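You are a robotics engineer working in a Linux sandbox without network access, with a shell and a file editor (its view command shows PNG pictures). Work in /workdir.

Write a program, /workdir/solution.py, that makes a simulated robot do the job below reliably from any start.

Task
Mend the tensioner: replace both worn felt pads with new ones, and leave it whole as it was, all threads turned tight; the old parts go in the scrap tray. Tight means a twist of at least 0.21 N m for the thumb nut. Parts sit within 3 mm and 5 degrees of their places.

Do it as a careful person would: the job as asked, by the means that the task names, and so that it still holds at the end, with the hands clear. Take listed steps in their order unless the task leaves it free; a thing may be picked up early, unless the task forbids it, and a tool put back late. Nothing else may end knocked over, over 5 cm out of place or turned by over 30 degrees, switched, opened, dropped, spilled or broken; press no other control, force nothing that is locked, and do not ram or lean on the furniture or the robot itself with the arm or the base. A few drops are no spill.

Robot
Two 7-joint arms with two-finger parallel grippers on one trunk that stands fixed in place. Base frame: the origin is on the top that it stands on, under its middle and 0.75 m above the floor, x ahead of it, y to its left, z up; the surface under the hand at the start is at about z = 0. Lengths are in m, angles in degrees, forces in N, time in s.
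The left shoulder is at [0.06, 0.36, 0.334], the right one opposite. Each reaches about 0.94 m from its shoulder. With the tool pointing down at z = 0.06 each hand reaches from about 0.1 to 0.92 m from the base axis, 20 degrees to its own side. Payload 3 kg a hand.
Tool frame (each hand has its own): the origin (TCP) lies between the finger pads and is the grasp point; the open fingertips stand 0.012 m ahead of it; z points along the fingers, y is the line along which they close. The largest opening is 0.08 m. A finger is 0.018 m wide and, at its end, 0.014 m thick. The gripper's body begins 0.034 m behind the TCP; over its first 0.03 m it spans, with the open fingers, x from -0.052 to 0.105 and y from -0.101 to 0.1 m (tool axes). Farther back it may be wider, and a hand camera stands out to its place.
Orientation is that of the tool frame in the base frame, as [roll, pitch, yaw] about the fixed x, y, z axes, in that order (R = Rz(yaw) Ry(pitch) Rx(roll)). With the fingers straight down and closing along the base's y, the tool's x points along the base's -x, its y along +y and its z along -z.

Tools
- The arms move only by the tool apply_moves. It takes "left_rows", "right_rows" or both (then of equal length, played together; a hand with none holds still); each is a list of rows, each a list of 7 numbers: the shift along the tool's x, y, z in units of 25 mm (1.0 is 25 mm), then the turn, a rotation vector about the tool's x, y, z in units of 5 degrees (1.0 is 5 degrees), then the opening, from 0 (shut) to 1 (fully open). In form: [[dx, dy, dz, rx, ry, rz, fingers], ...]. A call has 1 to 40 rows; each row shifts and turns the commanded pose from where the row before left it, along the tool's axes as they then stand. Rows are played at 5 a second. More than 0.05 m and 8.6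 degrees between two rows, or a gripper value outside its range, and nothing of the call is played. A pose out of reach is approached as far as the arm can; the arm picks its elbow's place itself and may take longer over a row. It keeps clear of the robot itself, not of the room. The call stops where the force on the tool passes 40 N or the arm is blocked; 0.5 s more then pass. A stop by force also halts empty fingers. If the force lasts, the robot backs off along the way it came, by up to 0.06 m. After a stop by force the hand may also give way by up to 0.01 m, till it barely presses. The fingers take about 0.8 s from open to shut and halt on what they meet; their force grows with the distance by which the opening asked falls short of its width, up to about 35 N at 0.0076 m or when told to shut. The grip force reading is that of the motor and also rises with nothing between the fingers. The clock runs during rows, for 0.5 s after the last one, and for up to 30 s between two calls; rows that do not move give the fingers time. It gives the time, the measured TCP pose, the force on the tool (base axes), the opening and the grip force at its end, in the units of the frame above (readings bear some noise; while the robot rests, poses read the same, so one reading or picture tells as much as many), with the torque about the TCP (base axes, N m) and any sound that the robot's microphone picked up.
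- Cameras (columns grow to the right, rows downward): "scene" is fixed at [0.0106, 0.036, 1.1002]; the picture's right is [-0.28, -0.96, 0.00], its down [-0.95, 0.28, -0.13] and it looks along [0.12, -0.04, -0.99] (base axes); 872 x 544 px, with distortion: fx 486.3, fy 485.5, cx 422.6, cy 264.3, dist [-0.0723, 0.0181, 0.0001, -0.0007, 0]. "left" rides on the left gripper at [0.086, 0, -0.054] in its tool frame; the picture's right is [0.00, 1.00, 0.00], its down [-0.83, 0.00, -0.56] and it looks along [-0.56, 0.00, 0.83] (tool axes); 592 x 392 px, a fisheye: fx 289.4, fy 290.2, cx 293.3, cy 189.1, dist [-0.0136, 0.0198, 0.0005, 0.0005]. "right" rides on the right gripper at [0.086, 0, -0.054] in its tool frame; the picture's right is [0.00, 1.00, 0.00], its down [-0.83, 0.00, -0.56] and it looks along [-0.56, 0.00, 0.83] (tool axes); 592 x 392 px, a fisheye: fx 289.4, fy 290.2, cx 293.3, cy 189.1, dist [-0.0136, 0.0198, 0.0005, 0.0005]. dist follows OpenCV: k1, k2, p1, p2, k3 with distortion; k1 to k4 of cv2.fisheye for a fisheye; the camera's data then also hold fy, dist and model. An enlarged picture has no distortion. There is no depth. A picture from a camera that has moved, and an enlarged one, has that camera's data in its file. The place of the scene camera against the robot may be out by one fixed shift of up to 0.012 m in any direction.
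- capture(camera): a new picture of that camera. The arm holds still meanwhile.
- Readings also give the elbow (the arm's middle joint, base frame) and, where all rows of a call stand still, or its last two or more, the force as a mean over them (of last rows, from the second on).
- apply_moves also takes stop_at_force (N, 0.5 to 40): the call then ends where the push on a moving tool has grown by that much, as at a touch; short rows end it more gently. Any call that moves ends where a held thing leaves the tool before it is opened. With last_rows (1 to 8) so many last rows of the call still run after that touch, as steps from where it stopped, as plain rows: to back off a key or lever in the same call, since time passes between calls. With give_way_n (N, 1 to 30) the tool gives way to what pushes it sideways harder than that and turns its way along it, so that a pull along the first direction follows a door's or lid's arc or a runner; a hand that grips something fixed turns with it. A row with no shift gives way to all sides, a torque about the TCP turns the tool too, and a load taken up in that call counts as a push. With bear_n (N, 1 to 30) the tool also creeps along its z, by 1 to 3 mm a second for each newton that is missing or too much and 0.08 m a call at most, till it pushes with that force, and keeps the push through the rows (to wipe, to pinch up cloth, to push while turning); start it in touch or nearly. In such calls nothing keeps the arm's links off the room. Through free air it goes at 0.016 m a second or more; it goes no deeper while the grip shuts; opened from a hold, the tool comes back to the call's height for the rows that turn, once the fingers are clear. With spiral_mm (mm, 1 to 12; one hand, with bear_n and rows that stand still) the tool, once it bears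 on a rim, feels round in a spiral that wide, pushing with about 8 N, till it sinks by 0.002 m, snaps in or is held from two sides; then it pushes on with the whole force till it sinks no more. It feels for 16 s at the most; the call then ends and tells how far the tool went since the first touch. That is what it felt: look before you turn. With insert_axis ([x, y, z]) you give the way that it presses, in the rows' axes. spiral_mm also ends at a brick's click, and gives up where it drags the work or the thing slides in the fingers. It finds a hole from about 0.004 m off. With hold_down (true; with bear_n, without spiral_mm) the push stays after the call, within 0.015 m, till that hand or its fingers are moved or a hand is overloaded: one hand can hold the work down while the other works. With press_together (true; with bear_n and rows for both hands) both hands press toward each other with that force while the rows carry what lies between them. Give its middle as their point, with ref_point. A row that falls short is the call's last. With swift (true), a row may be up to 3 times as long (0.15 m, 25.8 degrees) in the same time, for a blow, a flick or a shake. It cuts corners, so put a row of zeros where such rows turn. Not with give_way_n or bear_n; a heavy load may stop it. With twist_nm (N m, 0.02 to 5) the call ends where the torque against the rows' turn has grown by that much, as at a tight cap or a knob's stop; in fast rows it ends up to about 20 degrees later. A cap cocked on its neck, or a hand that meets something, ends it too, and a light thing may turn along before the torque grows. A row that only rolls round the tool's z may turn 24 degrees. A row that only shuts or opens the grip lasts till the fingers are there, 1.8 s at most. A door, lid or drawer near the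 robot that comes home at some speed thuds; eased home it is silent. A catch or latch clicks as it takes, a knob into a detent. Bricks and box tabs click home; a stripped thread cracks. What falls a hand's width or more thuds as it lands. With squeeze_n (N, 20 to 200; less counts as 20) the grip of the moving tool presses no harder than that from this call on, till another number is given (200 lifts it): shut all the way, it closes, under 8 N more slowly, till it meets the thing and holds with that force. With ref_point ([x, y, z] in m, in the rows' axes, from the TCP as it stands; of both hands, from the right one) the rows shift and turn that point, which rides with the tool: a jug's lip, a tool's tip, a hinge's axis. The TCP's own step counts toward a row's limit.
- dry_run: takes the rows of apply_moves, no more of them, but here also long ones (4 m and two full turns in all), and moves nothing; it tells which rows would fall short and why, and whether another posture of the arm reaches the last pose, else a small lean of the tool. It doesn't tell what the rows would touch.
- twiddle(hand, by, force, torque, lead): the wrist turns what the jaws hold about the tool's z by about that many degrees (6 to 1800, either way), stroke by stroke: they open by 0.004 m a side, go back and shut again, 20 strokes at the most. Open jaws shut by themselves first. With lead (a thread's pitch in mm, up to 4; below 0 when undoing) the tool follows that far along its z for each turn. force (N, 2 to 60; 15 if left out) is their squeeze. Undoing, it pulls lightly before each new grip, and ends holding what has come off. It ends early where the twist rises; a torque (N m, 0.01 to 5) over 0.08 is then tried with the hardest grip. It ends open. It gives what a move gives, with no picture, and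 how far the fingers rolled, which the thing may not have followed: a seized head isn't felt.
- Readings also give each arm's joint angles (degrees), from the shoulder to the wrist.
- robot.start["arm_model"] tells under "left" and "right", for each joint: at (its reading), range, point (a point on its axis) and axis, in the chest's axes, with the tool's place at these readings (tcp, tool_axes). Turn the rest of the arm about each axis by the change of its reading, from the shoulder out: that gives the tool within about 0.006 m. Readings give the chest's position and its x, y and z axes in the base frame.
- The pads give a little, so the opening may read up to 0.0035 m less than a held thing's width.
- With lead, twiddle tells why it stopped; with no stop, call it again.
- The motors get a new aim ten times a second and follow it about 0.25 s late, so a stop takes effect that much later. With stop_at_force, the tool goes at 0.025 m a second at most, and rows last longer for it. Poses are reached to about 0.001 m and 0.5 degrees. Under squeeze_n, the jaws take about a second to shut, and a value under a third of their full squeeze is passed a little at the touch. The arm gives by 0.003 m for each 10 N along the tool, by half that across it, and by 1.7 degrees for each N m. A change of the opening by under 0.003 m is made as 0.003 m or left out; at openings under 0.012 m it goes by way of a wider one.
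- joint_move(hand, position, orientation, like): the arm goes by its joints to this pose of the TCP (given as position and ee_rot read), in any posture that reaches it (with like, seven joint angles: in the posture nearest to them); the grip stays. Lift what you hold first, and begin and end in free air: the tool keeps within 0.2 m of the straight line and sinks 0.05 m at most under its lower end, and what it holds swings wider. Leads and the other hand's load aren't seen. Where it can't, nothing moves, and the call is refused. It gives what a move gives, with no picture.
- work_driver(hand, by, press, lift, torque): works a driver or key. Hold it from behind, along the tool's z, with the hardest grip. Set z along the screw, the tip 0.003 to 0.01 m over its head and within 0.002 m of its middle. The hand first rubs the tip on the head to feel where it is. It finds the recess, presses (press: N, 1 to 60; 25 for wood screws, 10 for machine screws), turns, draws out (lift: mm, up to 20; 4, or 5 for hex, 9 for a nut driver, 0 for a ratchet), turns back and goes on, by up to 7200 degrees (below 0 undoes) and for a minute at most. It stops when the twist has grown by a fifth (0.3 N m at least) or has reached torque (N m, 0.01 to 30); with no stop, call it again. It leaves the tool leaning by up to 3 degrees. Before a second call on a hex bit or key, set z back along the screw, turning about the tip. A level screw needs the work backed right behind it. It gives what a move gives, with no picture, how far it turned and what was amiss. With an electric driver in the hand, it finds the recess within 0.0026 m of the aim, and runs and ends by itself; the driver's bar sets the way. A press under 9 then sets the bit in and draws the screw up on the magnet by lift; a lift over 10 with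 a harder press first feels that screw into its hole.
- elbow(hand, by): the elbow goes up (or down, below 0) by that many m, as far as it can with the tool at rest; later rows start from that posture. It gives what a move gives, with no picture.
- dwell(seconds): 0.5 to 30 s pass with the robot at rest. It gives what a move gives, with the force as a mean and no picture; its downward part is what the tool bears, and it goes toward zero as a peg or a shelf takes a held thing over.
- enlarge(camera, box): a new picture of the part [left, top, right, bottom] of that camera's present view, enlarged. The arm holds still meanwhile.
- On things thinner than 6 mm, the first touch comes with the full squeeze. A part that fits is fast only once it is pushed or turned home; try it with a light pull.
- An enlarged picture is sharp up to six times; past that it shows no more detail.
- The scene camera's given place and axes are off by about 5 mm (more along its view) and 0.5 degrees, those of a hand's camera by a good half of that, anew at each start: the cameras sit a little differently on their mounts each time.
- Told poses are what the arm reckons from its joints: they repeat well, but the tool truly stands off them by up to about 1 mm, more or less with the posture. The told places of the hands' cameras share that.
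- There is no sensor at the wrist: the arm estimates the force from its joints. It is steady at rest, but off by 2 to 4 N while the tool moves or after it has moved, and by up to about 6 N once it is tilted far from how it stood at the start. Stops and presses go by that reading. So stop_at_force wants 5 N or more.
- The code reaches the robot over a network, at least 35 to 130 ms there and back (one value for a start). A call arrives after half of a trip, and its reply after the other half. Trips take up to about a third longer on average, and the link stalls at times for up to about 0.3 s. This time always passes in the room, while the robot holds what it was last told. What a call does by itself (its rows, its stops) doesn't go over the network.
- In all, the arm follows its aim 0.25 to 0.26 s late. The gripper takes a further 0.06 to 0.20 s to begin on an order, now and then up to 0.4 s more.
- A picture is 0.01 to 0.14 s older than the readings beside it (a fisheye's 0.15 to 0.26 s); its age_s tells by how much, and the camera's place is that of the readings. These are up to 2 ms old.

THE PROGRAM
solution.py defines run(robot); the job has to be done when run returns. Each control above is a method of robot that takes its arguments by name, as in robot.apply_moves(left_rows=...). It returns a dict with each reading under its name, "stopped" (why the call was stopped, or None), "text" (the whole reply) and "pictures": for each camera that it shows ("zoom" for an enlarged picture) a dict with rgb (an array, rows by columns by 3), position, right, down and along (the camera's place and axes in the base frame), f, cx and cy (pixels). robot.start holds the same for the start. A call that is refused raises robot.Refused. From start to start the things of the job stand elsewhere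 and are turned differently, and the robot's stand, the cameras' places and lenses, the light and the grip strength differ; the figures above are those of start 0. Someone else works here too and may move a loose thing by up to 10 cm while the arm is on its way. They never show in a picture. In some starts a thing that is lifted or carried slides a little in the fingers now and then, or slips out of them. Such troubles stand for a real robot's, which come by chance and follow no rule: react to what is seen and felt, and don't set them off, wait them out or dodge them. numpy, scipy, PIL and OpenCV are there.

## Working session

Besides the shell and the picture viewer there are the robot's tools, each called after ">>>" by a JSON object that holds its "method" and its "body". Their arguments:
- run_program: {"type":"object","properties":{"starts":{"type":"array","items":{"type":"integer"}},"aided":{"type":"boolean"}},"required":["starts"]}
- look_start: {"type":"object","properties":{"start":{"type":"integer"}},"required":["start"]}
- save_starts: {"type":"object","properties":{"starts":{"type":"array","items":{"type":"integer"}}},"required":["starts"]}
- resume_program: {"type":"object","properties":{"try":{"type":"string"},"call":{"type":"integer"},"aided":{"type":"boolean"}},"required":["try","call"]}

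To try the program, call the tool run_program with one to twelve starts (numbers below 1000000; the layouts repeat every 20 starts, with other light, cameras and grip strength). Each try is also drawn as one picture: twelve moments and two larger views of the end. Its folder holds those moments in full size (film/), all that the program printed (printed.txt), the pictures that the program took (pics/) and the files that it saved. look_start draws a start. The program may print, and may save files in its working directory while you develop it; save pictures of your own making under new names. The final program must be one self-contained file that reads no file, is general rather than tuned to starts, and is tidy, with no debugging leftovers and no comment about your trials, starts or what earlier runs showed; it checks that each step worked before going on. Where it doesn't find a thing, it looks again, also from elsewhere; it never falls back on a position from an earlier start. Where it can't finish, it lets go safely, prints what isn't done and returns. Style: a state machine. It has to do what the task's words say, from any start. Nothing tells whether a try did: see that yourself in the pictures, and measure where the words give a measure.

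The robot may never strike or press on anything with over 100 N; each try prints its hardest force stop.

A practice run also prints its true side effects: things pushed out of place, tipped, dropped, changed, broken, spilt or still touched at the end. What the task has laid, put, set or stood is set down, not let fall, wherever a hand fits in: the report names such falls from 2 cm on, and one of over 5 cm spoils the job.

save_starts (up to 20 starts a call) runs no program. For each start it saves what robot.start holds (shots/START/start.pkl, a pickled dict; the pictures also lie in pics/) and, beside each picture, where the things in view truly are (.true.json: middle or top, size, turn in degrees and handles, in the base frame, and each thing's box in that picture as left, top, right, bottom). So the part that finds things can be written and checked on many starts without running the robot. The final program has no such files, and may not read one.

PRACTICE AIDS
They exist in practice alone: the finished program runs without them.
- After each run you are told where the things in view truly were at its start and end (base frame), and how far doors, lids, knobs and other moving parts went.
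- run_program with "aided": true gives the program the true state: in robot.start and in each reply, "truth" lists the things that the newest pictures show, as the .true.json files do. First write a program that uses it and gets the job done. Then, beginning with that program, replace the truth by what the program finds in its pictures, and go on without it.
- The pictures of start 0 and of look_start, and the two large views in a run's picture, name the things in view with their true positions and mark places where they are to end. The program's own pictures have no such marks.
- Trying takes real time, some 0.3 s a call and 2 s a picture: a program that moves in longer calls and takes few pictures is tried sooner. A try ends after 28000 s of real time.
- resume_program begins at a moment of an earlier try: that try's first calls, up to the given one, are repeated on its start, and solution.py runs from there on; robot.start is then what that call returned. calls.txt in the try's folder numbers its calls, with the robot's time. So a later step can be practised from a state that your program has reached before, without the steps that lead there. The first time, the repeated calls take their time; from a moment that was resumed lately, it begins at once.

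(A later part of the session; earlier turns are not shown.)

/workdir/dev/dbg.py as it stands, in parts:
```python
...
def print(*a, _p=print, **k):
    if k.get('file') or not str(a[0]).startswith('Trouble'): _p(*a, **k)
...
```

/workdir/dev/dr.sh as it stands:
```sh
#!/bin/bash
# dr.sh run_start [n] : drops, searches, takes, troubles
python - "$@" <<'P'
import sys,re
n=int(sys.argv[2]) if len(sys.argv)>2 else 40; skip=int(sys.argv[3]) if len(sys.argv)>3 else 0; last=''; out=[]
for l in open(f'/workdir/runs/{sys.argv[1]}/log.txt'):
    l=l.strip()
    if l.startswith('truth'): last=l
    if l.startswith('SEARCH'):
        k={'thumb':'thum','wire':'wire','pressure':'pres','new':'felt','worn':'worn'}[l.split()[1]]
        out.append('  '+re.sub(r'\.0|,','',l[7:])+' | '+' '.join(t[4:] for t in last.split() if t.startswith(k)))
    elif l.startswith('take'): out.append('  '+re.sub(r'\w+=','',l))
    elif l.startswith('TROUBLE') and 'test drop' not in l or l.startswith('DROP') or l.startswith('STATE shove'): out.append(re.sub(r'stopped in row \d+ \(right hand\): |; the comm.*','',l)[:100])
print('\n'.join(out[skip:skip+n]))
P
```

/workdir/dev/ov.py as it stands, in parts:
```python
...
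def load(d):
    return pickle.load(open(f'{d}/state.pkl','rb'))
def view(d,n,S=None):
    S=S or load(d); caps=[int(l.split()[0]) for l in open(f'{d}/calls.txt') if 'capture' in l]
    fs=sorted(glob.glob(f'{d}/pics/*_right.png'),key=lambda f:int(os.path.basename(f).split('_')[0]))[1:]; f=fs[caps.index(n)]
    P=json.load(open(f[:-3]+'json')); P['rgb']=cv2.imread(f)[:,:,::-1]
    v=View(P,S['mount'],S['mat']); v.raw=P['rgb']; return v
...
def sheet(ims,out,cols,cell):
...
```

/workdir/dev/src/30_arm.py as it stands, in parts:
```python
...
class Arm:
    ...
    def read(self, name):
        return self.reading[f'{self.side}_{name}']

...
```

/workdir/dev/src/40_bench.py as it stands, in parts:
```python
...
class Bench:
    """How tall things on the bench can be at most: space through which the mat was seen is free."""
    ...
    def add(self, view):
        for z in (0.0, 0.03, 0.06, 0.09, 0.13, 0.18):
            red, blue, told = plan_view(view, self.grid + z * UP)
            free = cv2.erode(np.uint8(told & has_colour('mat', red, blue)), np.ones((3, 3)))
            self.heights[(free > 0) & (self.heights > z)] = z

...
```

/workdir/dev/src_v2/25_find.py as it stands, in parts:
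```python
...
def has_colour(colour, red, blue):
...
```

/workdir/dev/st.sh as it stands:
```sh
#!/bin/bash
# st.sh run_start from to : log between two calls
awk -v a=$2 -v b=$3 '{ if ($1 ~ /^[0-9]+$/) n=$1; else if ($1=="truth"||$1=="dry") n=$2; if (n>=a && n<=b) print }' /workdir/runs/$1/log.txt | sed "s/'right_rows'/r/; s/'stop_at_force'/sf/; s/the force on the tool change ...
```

```bash
cd /workdir/dev; ./dr.sh 026_start400 12; ./st.sh 026_start400 138 148 "truth" 190
```

```text
  take wire guard tilt 0 Grasp(0.0, 0.0, 0.0, 0.0, 0.0, 0.016)
  take pressure plate tilt 0 Grasp(0.0, 0.0, 0.0, 0.0, 0.0, 0.016)
TROUBLE set_aside 145 the held thing left the tool
  pressure plate [153 157 161 165 169] sure 0.29 [292 85 53] tilt 174 bearing -91 | [449,102,18]/-90.0/60
TROUBLE search 169 the pressure plate is not near where it was
  take worn pad tilt 0 Grasp(0.0, 0.0, 0.0, 0.0, 0.0, 0.016)
  take worn pad tilt 0 Grasp(0.0, 0.0, 0.0, 0.0, 0.0, 0.016)
TROUBLE discard 260 what is sought is nowhere in sight
  take worn pad tilt 0 Grasp(0, 0, 0, 0, 0, 0.016)
TROUBLE discard 342 what is sought is nowhere in sight
  take worn pad tilt 0 Grasp(0, 0, 0, 0, 0, 0.016)
  take new pad tilt 0 Grasp(0, 0, 0, 0, 0, 0.016)
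   138 t279.5 {r: 12,sf: 8} [286.8,80.4,62.3] [179.9,0.3,-89.8] F [0.2,-0.4,0.9] Mz 0.06 op 0.0539 0.1  
   139 t281.1 {r: 1} [286.4,80.3,62.2] [-180.0,0.3,-89.7] F [2.1,-0.4,1.0] Mz 0.07 op 0.0353 39.7  
   140 t284.1 {r: 12,sf: 15} [285.9,80.2,106.6] [179.9,0.3,-89.8] F [0.5,0.2,-1.2] Mz -0.07 op 0.0353 40.7  
   141 t284.9 {r: 1} [285.8,79.7,120.4] [179.9,0.3,-89.7] F [1.2,0.4,-1.5] Mz 0.09 op 0.0353 39.9  
STATE decide call 141 t285 held pressure plate ['worn','worn'] ['off','off'] [-1,-1] loose [('wire guard',[120.0,104.0]),('thumb nut',[223.0,-47.0]),('thumb nut',[191.0,136.0]),('new pad',[2
STATE set_aside call 141 t285 held pressure plate ['worn','worn'] ['off','off'] [-1,-1] loose [('wire guard',[120.0,104.0]),('thumb nut',[223.0,-47.0]),('thumb nut',[191.0,136.0]),('new pad'
   142 t285.6 {r: 1} [285.8,79.9,120.3] [179.9,0.3,-89.7] F [1.1,0.5,-1.4] Mz 0.08 op 0.0353 39.7  
  see 143 pressure plate (285.7 79.2 114.6|-0.1 0.4 -89.9) sup 0.97 r1.35 b1.00 g107 groove1.10
  hold True pressure plate (0.7 -0.1 -0.1|0.0 0.1 -0.2)
   145 t287.3 {r: 19} [285.8,79.7,263.7] [179.9,0.4,-89.8] F [0.1,0.4,1.7] Mz 0.04 op 0.0 30.6  the held thing left the tool; the commanded pose is now the ['heard: thud']
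TROUBLE set_aside 145 stopped in row 4 (right hand): the held thing left the tool; the commanded pose is now the measured one
STATE recover call 145 t287 held pressure plate ['worn','worn'] ['off','off'] [-1,-1] loose [('wire guard',[120.0,104.0]),('thumb nut',[223.0,-47.0]),('thumb nut',[191.0,136.0]),('new pad',[
   146 t288.1 {r: 1} [285.9,79.8,263.8] [179.9,0.3,-89.8] F [0.1,0.5,1.9] Mz 0.05 op 0.0 30.8  
   147 t289.3 {r: 1} [285.9,79.8,263.7] [179.9,0.3,-89.8] F [0.0,0.4,2.0] Mz 0.04 op 0.0462 0.0  
   148 t290.0 {r: 1,sf: 15} [285.9,79.8,263.7] [179.9,0.3,-89.8] F [0.1,0.3,2.0] Mz 0.05 op 0.0462 0.1  
```

```bash
cd /workdir/dev; ./st.sh 026_start407 205 232 "truth\|see" 170 | cut -c1-170
```

```text
   205 t387.6 {r: 1} [236.6,79.4,43.0] [179.9,-0.2,-90.1] F [1.4,1.4,0.3] Mz -0.02 op 0.0249 6.9  
   206 t388.4 {r: 1} [236.6,79.4,43.0] [179.9,-0.2,-90.1] F [1.4,1.3,1.0] Mz -0.03 op 0.0248 6.4  
   207 t392.2 {r: 16,sf: 15} [236.4,80.0,106.7] [179.9,-0.2,-90.1] F [-0.4,0.5,-0.4] Mz -0.26 op 0.0248 6.5  
   208 t393.1 {r: 1} [236.4,79.9,120.6] [179.9,-0.2,-90.1] F [-0.9,0.3,-1.9] Mz -0.07 op 0.0248 6.9  
STATE decide call 208 t393 held worn pad [] ['off','off'] [-1,-1] loose [('pressure plate',[480.0,-226.0]),('wire guard',[390.0,-225.0]),('thumb nut',[163.0,-33.0]),('thu
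STATE discard call 208 t393 held worn pad [] ['off','off'] [-1,-1] loose [('pressure plate',[480.0,-226.0]),('wire guard',[390.0,-225.0]),('thumb nut',[163.0,-33.0]),('th
   210 t397.1 {r: 14} [280.4,-230.9,122.0] [-172.2,10.1,-0.1] F [-0.2,0.2,0.8] Mz -0.04 op 0.0248 6.3  
   211 t398.0 {r: 1} [280.6,-230.4,122.2] [-172.4,10.0,-0.3] F [0.1,0.0,0.8] Mz -0.01 op 0.0248 6.9  
   214 t402.0 {r: 15} [359.4,-198.3,361.9] [-179.8,-12.4,-89.9] F [0.9,1.3,-0.3] Mz -0.07 op 0.0248 6.1  
   215 t402.9 {r: 1} [359.3,-198.2,361.9] [-179.8,-12.4,-90.0] F [0.8,1.2,-0.5] Mz -0.1 op 0.0248 6.6  
STATE discard call 216 t403 held worn pad [] ['off','off'] [-1,-1] loose [('pressure plate',[480.0,-226.0]),('wire guard',[390.0,-225.0]),('thumb nut',[163.0,-33.0]),('th
   218 t407.4 {r: 15} [279.4,-230.1,122.5] [-172.1,9.7,-0.1] F [0.8,1.1,0.2] Mz 0.12 op 0.0248 6.8  
   219 t408.2 {r: 1} [279.4,-230.4,122.2] [-172.2,9.6,-0.3] F [0.8,1.4,-0.2] Mz 0.14 op 0.0248 6.5  
   221 t409.7 {r: 3} [269.7,-223.0,64.6] [-172.2,9.9,-0.2] F [-0.5,-0.2,0.9] Mz 0.11 op 0.0248 7.0  
   222 t412.9 {r: 12,sf: 6.0} [270.0,-222.1,31.3] [-172.7,10.3,-0.3] F [0.4,-0.7,0.2] Mz 0.03 op 0.0248 6.2  
   223 t414.1 {r: 1} [269.9,-222.1,31.3] [-172.7,10.3,-0.3] F [0.6,-0.7,0.3] Mz 0.02 op 0.0378 0.1  
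   224 t415.1 {r: 5} [269.6,-223.0,58.7] [-172.4,9.8,-0.2] F [-0.7,-0.1,0.1] Mz -0.1 op 0.0378 0.0  
TROUBLE discard 224 the arm fell short
STATE recover call 224 t415 held None [] ['off','off'] [-1,-1] loose [('pressure plate',[480.0,-226.0]),('wire guard',[390.0,-225.0]),('thumb nut',[163.0,-33.0]),('thumb 
   225 t415.9 {r: 1} [269.8,-222.9,58.8] [-172.3,9.8,-0.2] F [-0.3,-0.1,-0.4] Mz -0.1 op 0.0378 0.0  
   226 t417.0 {r: 1} [269.8,-222.9,58.7] [-172.3,9.8,-0.2] F [-0.2,-0.1,-0.2] Mz -0.1 op 0.0479 0.0  
   227 t419.9 {r: 5,sf: 15} [269.5,-222.9,83.9] [-172.4,9.9,-0.4] F [0.8,0.8,-1.1] Mz -0.13 op 0.0479 0.0  
   228 t421.1 {r: 3} [269.8,-222.1,119.6] [-172.4,9.8,-0.4] F [0.9,-0.2,0.4] Mz 0.02 op 0.0479 0.2  
STATE decide call 228 t421 held None [] ['off','off'] [-1,-1] loose [('pressure plate',[480.0,-226.0]),('wire guard',[390.0,-225.0]),('thumb nut',[163.0,-33.0]),('thumb n
STATE search call 228 t421 held None [] ['off','off'] [-1,-1] loose [('pressure plate',[480.0,-226.0]),('wire guard',[390.0,-225.0]),('thumb nut',[163.0,-33.0]),('thumb n
   230 t422.9 {r: 5} [297.3,-210.9,150.0] [-179.8,0.4,18.9] F [-0.1,0.0,0.2] Mz 0.17 op 0.0798 0.0  
   231 t423.7 {r: 1} [297.2,-211.0,149.8] [-179.7,0.4,18.7] F [-0.2,0.0,0.5] Mz 0.16 op 0.0798 0.1  
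TROUBLE search 232 there is no room to look
STATE recover call 232 t424 held None [] ['off','off'] [-1,-1] loose [('pressure plate',[480.0,-226.0]),('wire guard',[390.0,-225.0]),('thumb nut',[163.0,-33.0]),('thumb 
```

```bash
cd /workdir/dev; sed -n '526p;531p' ../runs/026_start401/log.txt; grep "see.*thumb" ../runs/026_start401/log.txt | head -5; grep TROUBLE ../runs/026_start407/log.txt | grep "force" | cut -c1-60; grep -A12 "STATE discard" ../runs/026_start400/log.txt | grep "see.*scrap" | head -8; grep "see.*scrap" ../runs/026_start407/log.txt | head; sed -n 1,200p ov.py | tail -22
```

```text
  see 406 thumb nut (285.1 -52.6 118.9|-0.4 1.9 20.4) sup 0.77 r1.29 b0.77 g244 groove0.98
  see 408 thumb nut (285.1 -52.5 118.9|-0.4 2.0 20.4) sup 0.81 r1.29 b0.77 g233 groove0.98
  see 58 thumb nut (285.9 -53.4 116.7|-0.0 2.1 19.9) sup 0.75 r1.31 b0.73 g247 groove0.98
  see 66 thumb nut (194.0 -44.8 16.0|0.0 0.0 -179.9) sup 1.00 r1.76 b0.43 g121 groove1.00
  see 103 thumb nut (284.9 10.6 116.5|0.2 2.1 19.9) sup 0.85 r1.30 b0.73 g251 groove0.98
  see 111 thumb nut (345.7 -165.7 16.0|0.0 0.0 -89.7) sup 1.00 r1.73 b0.45 g135 groove0.89
  see 339 thumb nut (345.5 -166.1 16.0|0.0 0.0 -89.7) sup 1.00 r1.69 b0.45 g149 groove0.83
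TROUBLE fetch 2230 stopped in row 18 (right hand): the force
TROUBLE fetch 2236 stopped in row 2 (right hand): the force 
TROUBLE fetch 2242 stopped in row 2 (right hand): the force 
TROUBLE fetch 2248 stopped in row 3 (right hand): the force 
TROUBLE shove 3169 stopped in row 15 (right hand): the force
  see 190 scrap tray (307.1 -209.5 28.0|-0.0 -0.0 -89.9) sup 0.81 r4.14 b0.97 g39 groove1.00
  see 196 scrap tray (307.2 -209.8 28.0|-0.0 0.0 -89.9) sup 0.91 r3.99 b0.96 g39 groove0.83
  see 212 scrap tray (315.6 -198.9 28.0|0.0 0.0 -179.7) sup 0.41 r3.36 b0.96 g43 groove0.95
  see 216 scrap tray (306.1 -209.5 28.0|0.0 0.0 -90.2) sup 0.86 r3.20 b1.01 g50 groove0.93
  see 220 scrap tray (315.5 -199.0 28.0|0.0 0.0 -179.8) sup 0.43 r2.50 b0.96 g51 groove0.94
  see 236 scrap tray (315.5 -199.0 28.0|0.0 0.0 -179.7) sup 0.39 r3.38 b0.96 g43 groove0.94
  see 240 scrap tray (306.0 -209.5 28.0|0.0 0.0 -89.3) sup 0.85 r3.41 b1.00 g51 groove1.10
  see 244 scrap tray (315.5 -198.8 28.0|0.0 0.0 -179.7) sup 0.43 r3.45 b0.96 g42 groove0.95
  see 6 scrap tray (257.6 -210.6 28.0|-0.0 0.0 -89.8) sup 0.97 r2.27 b1.03 g151 groove1.04
  see 186 scrap tray (258.1 -210.3 28.0|0.0 -0.0 -90.1) sup 0.72 r2.52 b0.96 g63 groove1.16
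  see 192 scrap tray (257.3 -209.8 28.0|-0.0 -0.0 -90.0) sup 0.47 r3.26 b0.95 g58 groove0.71
  see 212 scrap tray (254.5 -272.6 28.0|0.0 0.0 179.9) sup 0.25 r1.72 b0.96 g69 groove1.01
  see 216 scrap tray (257.1 -210.4 28.0|0.0 0.0 -90.4) sup 0.90 r2.10 b1.02 g158 groove1.06
  see 220 scrap tray (256.7 -210.2 28.0|-0.0 0.0 -90.1) sup 0.69 r1.45 b0.94 g85 groove0.59
    return im[a[1]:b[1],a[0]:b[0]]
def sheet(ims,out,cols,cell):
    rows=[]
    ims2=[]
    for im,t in ims:
        k=cell/max(im.shape[:2]); im=cv2.resize(im,None,fx=k,fy=k,interpolation=cv2.INTER_AREA)[:cell,:cell].copy(); cv2.putText(im,t,(4,14),0,.45,(255,0,255),1); ims2.append(im)
    for i in range(0,len(ims2),cols):
        r=ims2[i:i+cols]; o=np.zeros((max(x.shape[0] for x in r),cell*cols,3),np.uint8)
        for j,x in enumerate(r): o[:x.shape[0],j*cell:j*cell+x.shape[1]]=x
        rows.append(o)
    cv2.imwrite(out,np.vstack(rows))
if __name__=='__main__':
    out,cols,cell=sys.argv[1],int(sys.argv[2]),int(sys.argv[3]); ims=[]
    for a in sys.argv[4:]:
        if a.startswith('runs/'): d='/workdir/'+a; S=load(d); continue
        if a=='map':
            h=S['heights']; ims.append((cv2.applyColorMap(np.uint8(h[::-1,::-1]/.28*255),cv2.COLORMAP_JET).repeat(3,0).repeat(3,1),'map')); continue
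        n,_,k=a.partition(':'); n=int(n); v=view(d,n,S)
        ss=[s for s in S['seen'] if s['n']==n and s['kind'].startswith(k)] if k!='raw' else []
        if not ss: ims.append((v.raw[:,:,::-1].copy(),f'{d[-3:]} {n}'))
        for s in ss[:1]: ims.append((draw(v,kind_of(s),Frame(s['p'],s['R']),s['up']),f"{d[-3:]} {n} {s['kind']} {s['s']:.2f}"))
    sheet(ims,out,cols,cell)
```

```bash
cd /workdir/dev; python ov.py /tmp/a.png 3 440 runs/026_start401 406:raw runs/026_start400 212:raw 220:raw runs/026_start407 192:raw 212:raw 220:raw && echo ok; ./st.sh 026_start407 2222 2236 "truth\|see\|dry" 220 | cut -c1-220
```

```text
ok
   2222 t1112.8 {r: 8} [297.2,-209.2,149.3] [-179.9,0.3,19.1] F [-1.8,0.3,-1.5] Mz -0.26 op 0.0798 0.0  
   2223 t1113.6 {r: 1} [297.2,-209.3,149.3] [-179.9,0.3,18.9] F [-1.6,0.3,-1.4] Mz -0.27 op 0.0798 0.1  
TROUBLE search 2224 there is no room to look
   2225 t1114.6 {r: 1} [297.2,-209.3,149.3] [-179.9,0.3,18.9] F [-1.7,0.3,-1.3] Mz -0.26 op 0.0798 0.0  
   2226 t1115.4 {r: 1} [297.2,-209.3,149.3] [-179.9,0.3,18.9] F [-1.5,0.4,-1.6] Mz -0.26 op 0.0798 0.0  
   2227 t1116.3 {r: 1,sf: 15} [297.2,-209.3,149.3] [-179.9,0.3,18.9] F [-1.8,0.3,-1.3] Mz -0.27 op 0.0798 0.1  
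   2228 t1117.1 {r: 1} [297.2,-209.3,149.3] [-179.9,0.3,18.9] F [-1.8,0.3,-1.2] Mz -0.27 op 0.0798 0.0  
   2230 t1121.5 {r: 21} [636.9,102.8,304.6] [179.6,-29.1,15.9] F [0.4,2.6,-0.8] Mz -0.44 op 0.0498 0.0 : the force on the tool passed its limit at 40 N (the readin 
TROUBLE fetch 2230 stopped in row 18 (right hand): the force on the tool passed its limit at 40 N (the readings are from after the stop); the commanded pose is now the measured one
   2231 t1122.3 {r: 1} [636.9,102.7,304.6] [179.7,-29.1,15.8] F [0.4,2.5,-0.8] Mz -0.43 op 0.0498 0.1  
   2232 t1123.3 {r: 1} [636.9,102.7,304.6] [179.7,-29.1,15.8] F [0.3,2.6,-0.7] Mz -0.44 op 0.0598 0.2  
   2233 t1124.2 {r: 1,sf: 15} [636.9,102.7,304.6] [179.7,-29.1,15.8] F [0.4,2.6,-0.9] Mz -0.43 op 0.0598 0.0  
   2234 t1125.0 {r: 1} [636.9,102.7,304.6] [179.7,-29.1,15.8] F [0.2,2.5,-0.9] Mz -0.43 op 0.0598 0.0  
   2236 t1126.3 {r: 5} [634.8,102.6,284.6] [179.6,-28.0,14.0] F [1.1,0.3,-1.2] Mz -0.18 op 0.0598 0.0  the force on the tool passed its limit at 40 N (the reading 
TROUBLE fetch 2236 stopped in row 2 (right hand): the force on the tool passed its limit at 40 N (the readings are from after the stop); the commanded pose is now the measured one
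```

View /tmp/a.png

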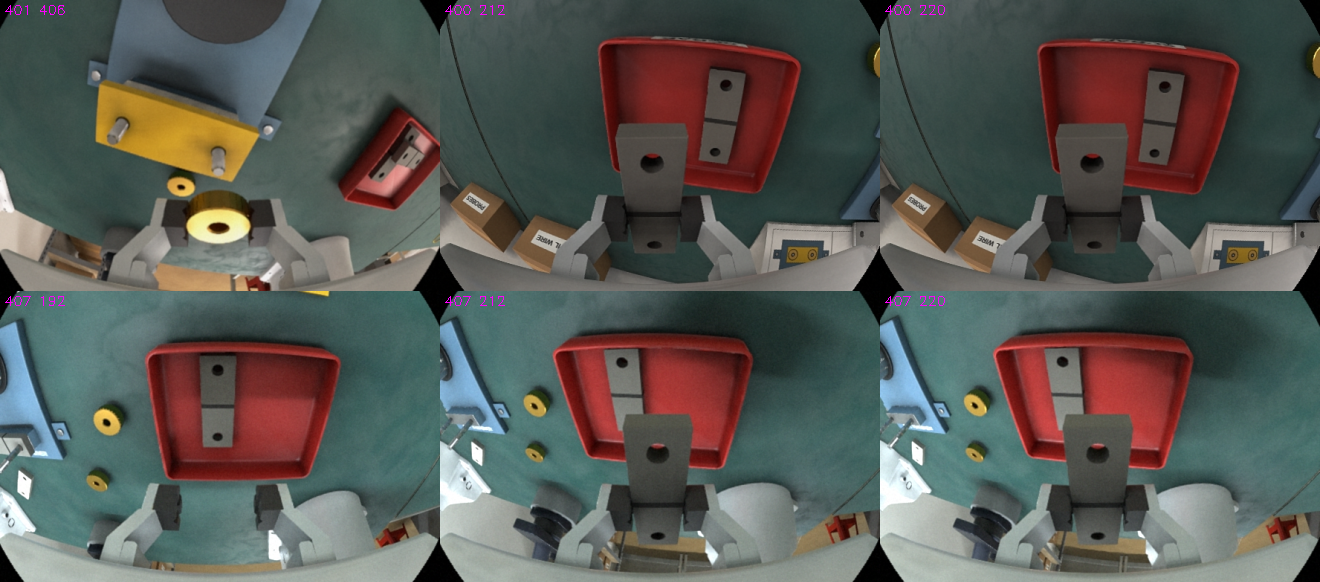

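```bash
cd /workdir/dev; grep "^STATE" ../runs/026_start407/log.txt | awk '$4>228 && $4<2240' | grep -v "recover\|decide" | sed "s/held.*loose//; s/('pressure plate'.*\[254.0, -80.0\])//; s/('new pad', \[[0-9., ]*\]),\? \?//g" | cut -c1-200 | head -14; ./st.sh 026_start407 232 300 "truth\|dry" 150 | grep see | head -20; python ov.py /tmp/a.png 2 600 runs/026_start407 map runs/026_start400 map
```

```text
STATE fetch call 236 t427  [, ] dry 23 cpu14
STATE fetch call 240 t434  [, ('worn pad', [-137.0, 69.0])] dry 24 cpu14
STATE shove call 1080 t434  [, ('worn pad', [-137.0, 69.0])] dry 864 cpu28
STATE fetch call 1123 t562  [, ] dry 903 cpu29
STATE fetch call 1127 t565  [, ('worn pad', [684.0, 48.0])] dry 904 cpu29
STATE shove call 1127 t565  [, ('worn pad', [684.0, 48.0])] dry 904 cpu30
STATE fetch call 1131 t569  [, ] dry 904 cpu30
STATE fetch call 1135 t574  [, ('worn pad', [260.0, -235.0]), ('worn pad', [-138.0, 14.0]), ('worn pad', [-7.0, -105.0])] dry 905 cpu30
STATE shove call 1135 t574  [, ('worn pad', [260.0, -235.0]), ('worn pad', [-138.0, 14.0]), ('worn pad', [-7.0, -105.0])] dry 905 cpu30
STATE fetch call 1139 t578  [, ('worn pad', [-138.0, 14.0]), ('worn pad', [-7.0, -105.0])] dry 905 cpu30
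STATE shove call 1840 t578  [, ('worn pad', [-138.0, 14.0]), ('worn pad', [-7.0, -105.0])] dry 1606 cpu41
STATE fetch call 1872 t682  [, ('worn pad', [-7.0, -105.0])] dry 1634 cpu41
STATE search call 1877 t690  [, ] dry 1635 cpu41
STATE fetch call 1885 t694  [, ] dry 1639 cpu41
  see 240 worn pad (-136.8 -84.1 10.0|0.0 0.0 -76.0) sup 0.14 r1.46 b0.78 g127 groove1.02
  see 240 worn pad (-137.2 68.8 10.0|0.0 0.0 -91.0) sup 0.40 r1.50 b0.74 g124 groove1.02
```

View /tmp/a.png

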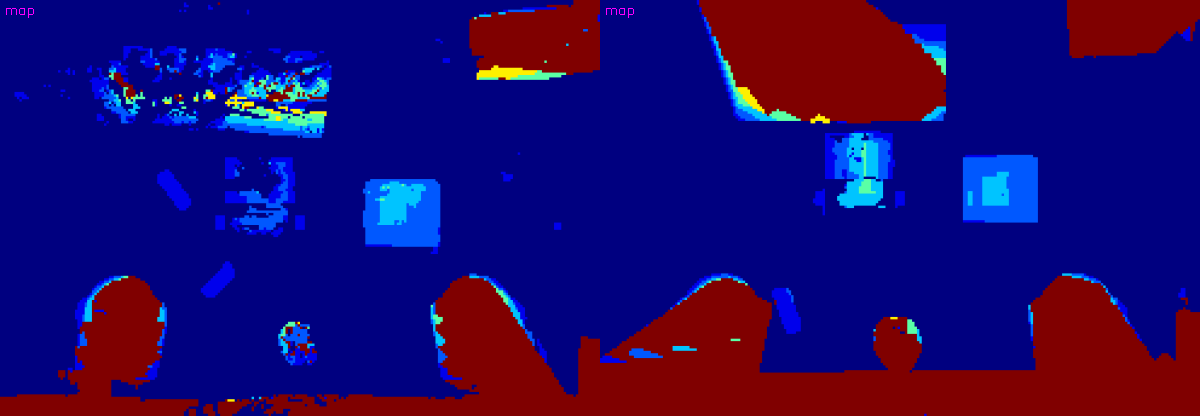

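```bash
cd /workdir/dev; sed -n 1,14p ov.py | cut -c1-220; cat > t_carve.py <<'P'
exec(open('/workdir/dev/ov.py').read().split("if __name__")[0])
import glob,re
d='/workdir/runs/'+sys.argv[1]; S=load(d); b=Bench(); lx,ly=map(float,sys.argv[2:4])
ns=sorted(int(re.findall(r'(\d+)_right',f)[0]) for f in glob.glob(d+'/pics/*_right.png'))
m=(np.abs(b.grid[...,0]-lx)<.07)&(np.abs(b.grid[...,1]-ly)<.15); last=1; out=[]
for n in ns[1:]:
    v=view(d,n,S); b.add(v); f=(b.heights[m]>.2).mean()
    if f<last-.01: out.append((n,round(f,2),v.camera.p.round(2).tolist())); last=f
print(len(ns),out[:14])
P
python t_carve.py 026_start407 .499 .137
```

```text
# ov.py rundir out cols cell [n or n:kindprefix]...   overlays of logged sightings
import pickle,glob,sys,json,os
for f in sorted(glob.glob('/workdir/dev/src/[0-4]*.py')): exec(open(f).read())
KINDS={k.name:k for k in (NUT,GUARD,PLATE,NEW_PAD,WORN_PAD,TRAY)}
def kind_of(s):
    k=KINDS[s['kind']]; return replace(k,width=s.get('w',k.width)) if k.soft else k
def load(d):
    return pickle.load(open(f'{d}/state.pkl','rb'))
def view(d,n,S=None):
    S=S or load(d); caps=[int(l.split()[0]) for l in open(f'{d}/calls.txt') if 'capture' in l]
    fs=sorted(glob.glob(f'{d}/pics/*_right.png'),key=lambda f:int(os.path.basename(f).split('_')[0]))[1:]; f=fs[caps.index(n)]
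    P=json.load(open(f[:-3]+'json')); P['rgb']=cv2.imread(f)[:,:,::-1]
    v=View(P,S['mount'],S['mat']); v.raw=P['rgb']; return v
def draw(v,kind,pose,up=(),s=3,pad=25):Traceback (most recent call last):
  File "/workdir/dev/t_carve.py", line 7, in <module>
    v=view(d,n,S); b.add(v); f=(b.heights[m]>.2).mean()
  File "<string>", line 11, in view
ValueError: 8 is not in list
```

```bash
cd /workdir/dev; sed -i "s|^ns=.*|ns=[0]+[int(l.split()[0]) for l in open(f'{d}/calls.txt') if 'capture' in l]|" t_carve.py; python t_carve.py 026_start407 .499 .137
```

```text
123 [(6, np.float64(0.96), [0.36, -0.27, 0.43]), (9, np.float64(0.93), [0.22, 0.04, 0.38]), (12, np.float64(0.89), [0.24, -0.01, 0.28]), (15, np.float64(0.85), [0.15, 0.06, 0.19]), (18, np.float64(0.81), [0.24, -0.01, 0.18]), (71, np.float64(0.8), [0.15, -0.04, 0.21]), (75, np.float64(0.77), [0.17, -0.15, 0.21]), (216, np.float64(0.74), [0.36, -0.27, 0.44]), (240, np.float64(0.72), [0.27, 0.03, 0.39]), (1127, np.float64(0.7), [0.24, 0.18, 0.39]), (1890, np.float64(0.68), [0.18, 0.12, 0.39]), (1894, np.float64(0.65), [0.41, -0.02, 0.37]), (1898, np.float64(0.57), [0.38, -0.13, 0.37]), (1902, np.float64(0.44), [0.47, -0.21, 0.28])]
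```

```bash
cd /workdir/dev; cat > t_mask.py <<'P'
exec(open('/workdir/dev/ov.py').read().split("if __name__")[0])
ims=[]
for a in sys.argv[1:]:
    if not a.isdigit(): d='/workdir/runs/'+a; S=load(d); continue
    v=view(d,int(a),S); c=v.rgb+4; m=has_colour('mat',c[...,0]/c[...,1],c[...,2]/c[...,1]) if not hasattr(v,'bare') else v.bare
    im=v.raw[:,:,::-1].copy(); im[m>0]=im[m>0]*.5+[0,0,127]; ims.append((im,a))
sheet(ims,'/tmp/a.png',3,440)
P
python t_mask.py 026_start407 6 12 15 1894 1898 1902
```

```text
(no output)
```

View /tmp/a.png

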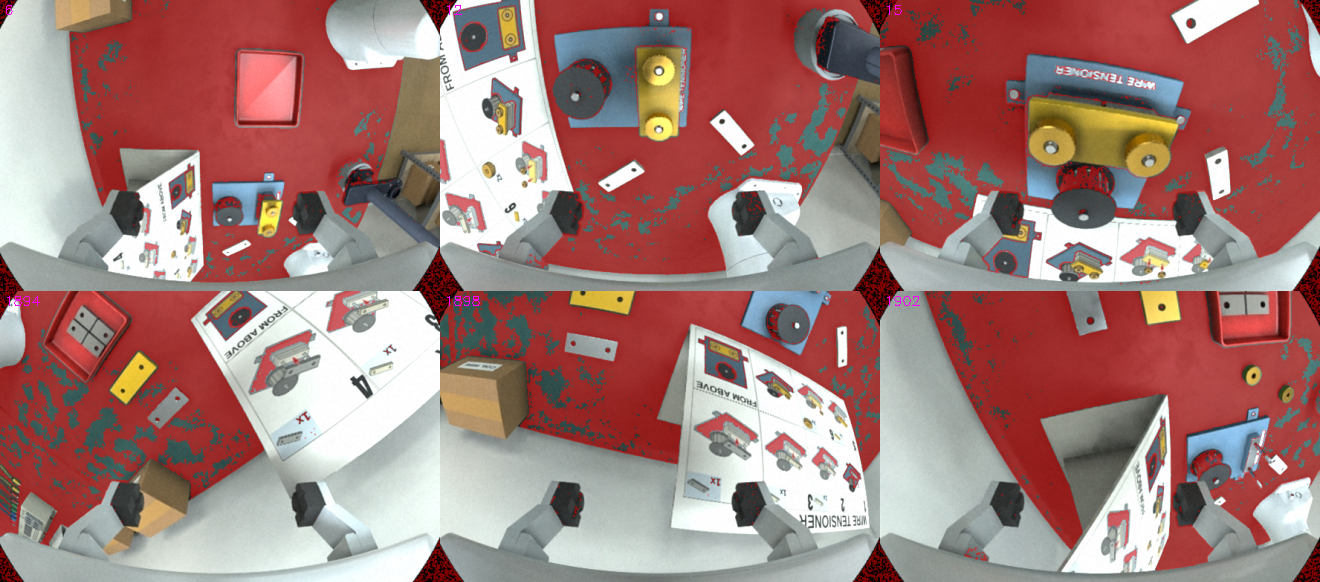

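```bash
cd /workdir/dev; grep "^STATE" ../runs/026_start400/log.txt | awk '$4>400 && $4<800' | grep -v "recover\|decide" | sed "s/held.*dry/dry/" | head -8; ./st.sh 026_start400 440 500 "truth\|see" 130 | grep dry | grep -v STATE | cut -c12- | sed 's/[0-9.]\+/N/g' | sort | uniq -c | sort -rn | head -5;  grep SEARCH ../runs/026_start400/log.txt | sed -n 2,3p; N=$(grep SEARCH ../runs/026_start400/log.txt | sed -n 2p | sed 's/.*pad \[//; s/\].*//; s/,//g'); A=""; for n in $N; do A="$A $n:raw"; done; python ov.py /tmp/a.png 3 440 runs/026_start400 $A
```

```text
STATE discard call 403 t605 dry 54 cpu25
STATE discard call 411 t613 dry 56 cpu25
STATE discard call 419 t622 dry 58 cpu26
STATE fetch call 429 t637 dry 59 cpu27
STATE fit_part call 445 t655 dry 60 cpu27
STATE fetch call 457 t674 dry 61 cpu27
STATE shove call 472 t674 dry 76 cpu28
STATE search call 504 t692 dry 98 cpu33
     13 (row N: the arm would meet the robot's body; short by N m and N degrees; no clear po
      8 (row N: the arm would meet the other arm; short by N m and N degrees; no clear post
      7 (row N: the arm would meet the other arm; short by N m and N degrees; no clear postu
      6 (row N: the arm would meet the robot's body; short by N m and N degrees; no clear p
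      1 (row N: the arm would meet the robot's body; short by N m and N degrees; no clear pos
  SEARCH new pad [481, 485] sure 0.72 [58.0, 227.0, 7.0] tilt 4 bearing -160
  SEARCH new pad [518, 525] sure 0.72 [59.0, 227.0, 7.0] tilt 178 bearing 20
```

View /tmp/a.png

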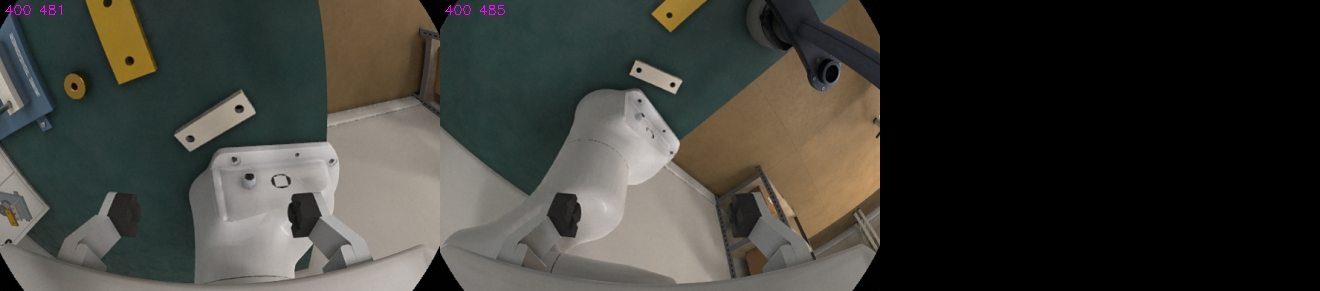

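```bash
cd /workdir/dev; ./st.sh 026_start400 457 505 "truth\|see" 150 | cut -c1-150 | grep -v "^STATE" | sed 's/; no clear.*//' | head -52
```

```text
   dry 458 (row 4: the arm would meet the robot's body; short by 0.008 m and 0.0 degrees
   dry 459 (row 3: the arm would meet the robot's body; short by 0.011 m and 1.0 degrees
   dry 460 (row 4: the arm would meet the robot's body; short by 0.011 m and 1.0 degrees
   dry 461 (row 11: the arm would meet the robot's body; short by 0.03 m and 0.0 degrees
   dry 462 (row 12: the arm would meet the robot's body; short by 0.03 m and 0.0 degrees
   dry 463 (row 4: the arm would meet the robot's body; short by 0.023 m and 0.0 degrees
   dry 464 (row 3: the arm would meet the robot's body; short by 0.035 m and 4.0 degrees
   dry 465 (row 4: the arm would meet the robot's body; short by 0.023 m and 2.0 degrees
   dry 466 (row 11: the arm would meet the robot's body; short by 0.012 m and 0.0 degrees
   dry 467 (row 12: the arm would meet the robot's body; short by 0.012 m and 0.0 degrees
   dry 468 (row 5: the arm would meet the robot's body; short by 0.0 m and 17.0 degrees
   dry 469 (row 3: the arm would meet the robot's body; short by 0.022 m and 3.0 degrees
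   dry 470 (row 4: the arm would meet the robot's body; short by 0.038 m and 4.0 degrees
   dry 471 (row 11: the arm would meet the robot's body; short by 0.023 m and 0.0 degrees
   dry 472 (row 12: the arm would meet the robot's body; short by 0.023 m and 0.0 degrees
   dry 473 (row 5: the arm would meet the other arm; short by 0.031 m and 0.0 degrees
   dry 474 (row 4: the arm would meet the other arm; short by 0.031 m and 7.0 degrees
   dry 475 (row 7: the arm would meet the other arm; short by 0.032 m and 0.0 degrees
   dry 476 (row 6: the arm would meet the other arm; short by 0.008 m and 2.0 degrees
   dry 477 (row 7: the arm would meet the other arm; short by 0.008 m and 2.0 degrees
   479 t679.5 {r: 10} [49.8,199.9,150.7] [-179.9,0.0,-104.9] F [2.0,0.2,0.9] Mz -0.1 op 0.0797 0.0  
   480 t680.2 {r: 1} [49.5,199.8,150.5] [-179.9,0.0,-104.8] F [1.8,0.0,0.9] Mz -0.1 op 0.0797 0.0  
   483 t682.6 {r: 8} [79.2,207.7,310.5] [179.8,0.2,-44.7] F [0.1,-0.6,1.0] Mz -0.06 op 0.0797 0.1  
   484 t683.4 {r: 1} [79.1,207.8,310.2] [179.8,0.1,-45.0] F [0.3,-0.5,1.3] Mz -0.04 op 0.0797 0.0  
   dry 486 (row 1: the arm would meet the other arm; short by 0.006 m and 13.0 degrees
   dry 487 (row 8: the arm would meet the other arm; short by 0.067 m and 0.0 degrees
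   dry 488 (row 10: the arm would meet the other arm; short by 0.067 m and 0.0 degrees
   dry 489 (row 2: the arm would meet the other arm; short by 0.006 m and 13.0 degrees
   dry 490 (row 9: the arm would meet the other arm; short by 0.043 m and 18.0 degrees
   dry 491 (row 1: the arm would meet the other arm; short by 0.005 m and 13.0 degrees
   dry 492 (row 8: the arm would meet the other arm; short by 0.021 m and 0.0 degrees
   dry 493 (row 12: the arm would meet the other arm; short by 0.021 m and 0.0 degrees
   dry 494 (row 2: the arm would meet the other arm; short by 0.005 m and 13.0 degrees
   dry 495 (row 10: the arm would meet the other arm; short by 0.04 m and 24.0 degrees
  SEARCH new pad [481,485] sure 0.72 [58.0,227.0,7.0] tilt 4 bearing -160
   dry 496 (row 5: the arm would meet the robot's body; short by 0.012 m and 0.0 degrees
   dry 497 (row 9: the arm would meet the robot's body; short by 0.012 m and 0.0 degrees
   dry 498 (row 11: the arm would meet the robot's body; short by 0.012 m and 0.0 degrees
   dry 499 (row 8: the arm would meet the robot's body; short by 0.012 m and 0.0 degrees
   dry 500 (row 13: the arm would meet the robot's body; short by 0.012 m and 0.0 degrees
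TROUBLE shove 500 the hand cannot get at the new pad
   501 t690.0 {r: 1} [79.1,207.8,310.2] [179.8,0.1,-45.0] F [0.2,-0.6,1.3] Mz -0.04 op 0.0797 0.1  
   502 t690.7 {r: 1} [79.1,207.8,310.2] [179.8,0.1,-45.0] F [0.2,-0.4,1.2] Mz -0.05 op 0.0797 0.0  
   503 t691.5 {r: 1,sf: 15} [79.1,207.8,310.2] [179.8,0.1,-45.0] F [0.3,-0.5,1.2] Mz -0.04 op 0.0797 0.0  
   504 t692.2 {r: 1} [79.1,207.8,310.2] [179.8,0.1,-45.0] F [0.3,-0.6,1.3] Mz -0.04 op 0.0797 0.0  
   dry 505 (row 1: the arm would meet the other arm; short by 0.005 m and 12.0 degrees
```

```bash
cd /workdir/dev; grep -m2 "no clear" ../runs/026_start400/calls.txt | cut -c1-300; grep -h "^   dry" ../runs/02[56]_*/log.txt | sed 's/.*degrees[;)]*//; s/[0-9]\+/N/g' | cut -c1-22 | sort | uniq -c | sort -rn | head; cat e9.py | head -30; cat pads.py
```

```text
   2246  another pos
   1976  another posture of th
    999  another po
    857  no clear po
    521  no clear p
    308  no clear post
    202  no clear postu
    168  an
    143  another post
    134  no clear pos
h = 'right'
def find(b, name):
    r = b.r.capture(camera=h)
    return [t for t in r['truth'] if t['name'] == name and 'centre' in t]
def must(b):
    if b.last['stopped']: raise RuntimeError('stopped')
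def run(robot):
    b = Bot(robot); b.grip[h] = 0.5
    b.show = lambda *a: None
    x, y = 0.287, -0.02
    R = down(-90)
    def nut(sy): return [(t['centre'][2], t['yaw']) for t in find(b, 'thumb nut') if abs(t['centre'][1] - y - sy) < 0.01]
    def log(tag, sy):
        L = b.last
        print(tag, 'yaw', L['right_ee_rot'][2], 'cmd', round(Rot.from_matrix(b.cmd[h][1]).as_euler('xyz', degrees=True)[2], 1), 'z', L['right_position'][2], 'Mz', L['right_moment'][2], 'Fz', L['right_contact_force'][2], 'op', L['right_opening'], nut(sy), L['stopped'], [l for l in L['text'].split('\n') if 'sound' in l or 'hear' in l])
    sy = 0.032
    b.go(h, [x, y + sy, 0.125], down(-20)); b.go(h, [x, y + sy, 0.081]); b.fingers(h, 0)
    log('grip', sy)
    for k in range(14):
        b.play(h, [[0, 0, 0, 0, 0, 1.0, 0.0]]); log('tight', sy)
    for k in range(14):
        b.play(h, [[0, 0, 0, 0, 0, -1.0, 0.0]]); log('loose', sy)
    for k in range(6):
        b.play(h, [[0, 0, 0, 0, 0, -4.0, 0.0]]); log('loose', sy)
    for k in range(30):
        b.play(h, [[0, 0, 0, 0, 0, 1.2, 0.0]]); log('tight', sy)
    b.fingers(h, 0.5)

# ---- test: fetch and park both new pads only
def _decide(self):
    self.n_done = getattr(self, 'n_done', [])
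    if self.held is not None:
        self.n_done.append(1); return self.set_aside
    parked = getattr(self, 'parked', [])
    if len(parked) < len(self.n_done):
        parked.append(self.loose.pop(0)); self.taken.append(box_of(parked[-1])); self.scrap.append(self.tray.inverse() @ parked[-1].pose); self.parked = parked
    if len(parked) == 2:
        print('both parked'); return None
    return self.fetch
Job.decide = _decide
Job.wanted = NEW_PAD
PATIENCE = 6
_take = Job.take
def take(self, part, grasp):
    _log('GRASP', _f(part.pose), grasp); _take(self, part, grasp)
Job.take = take
```

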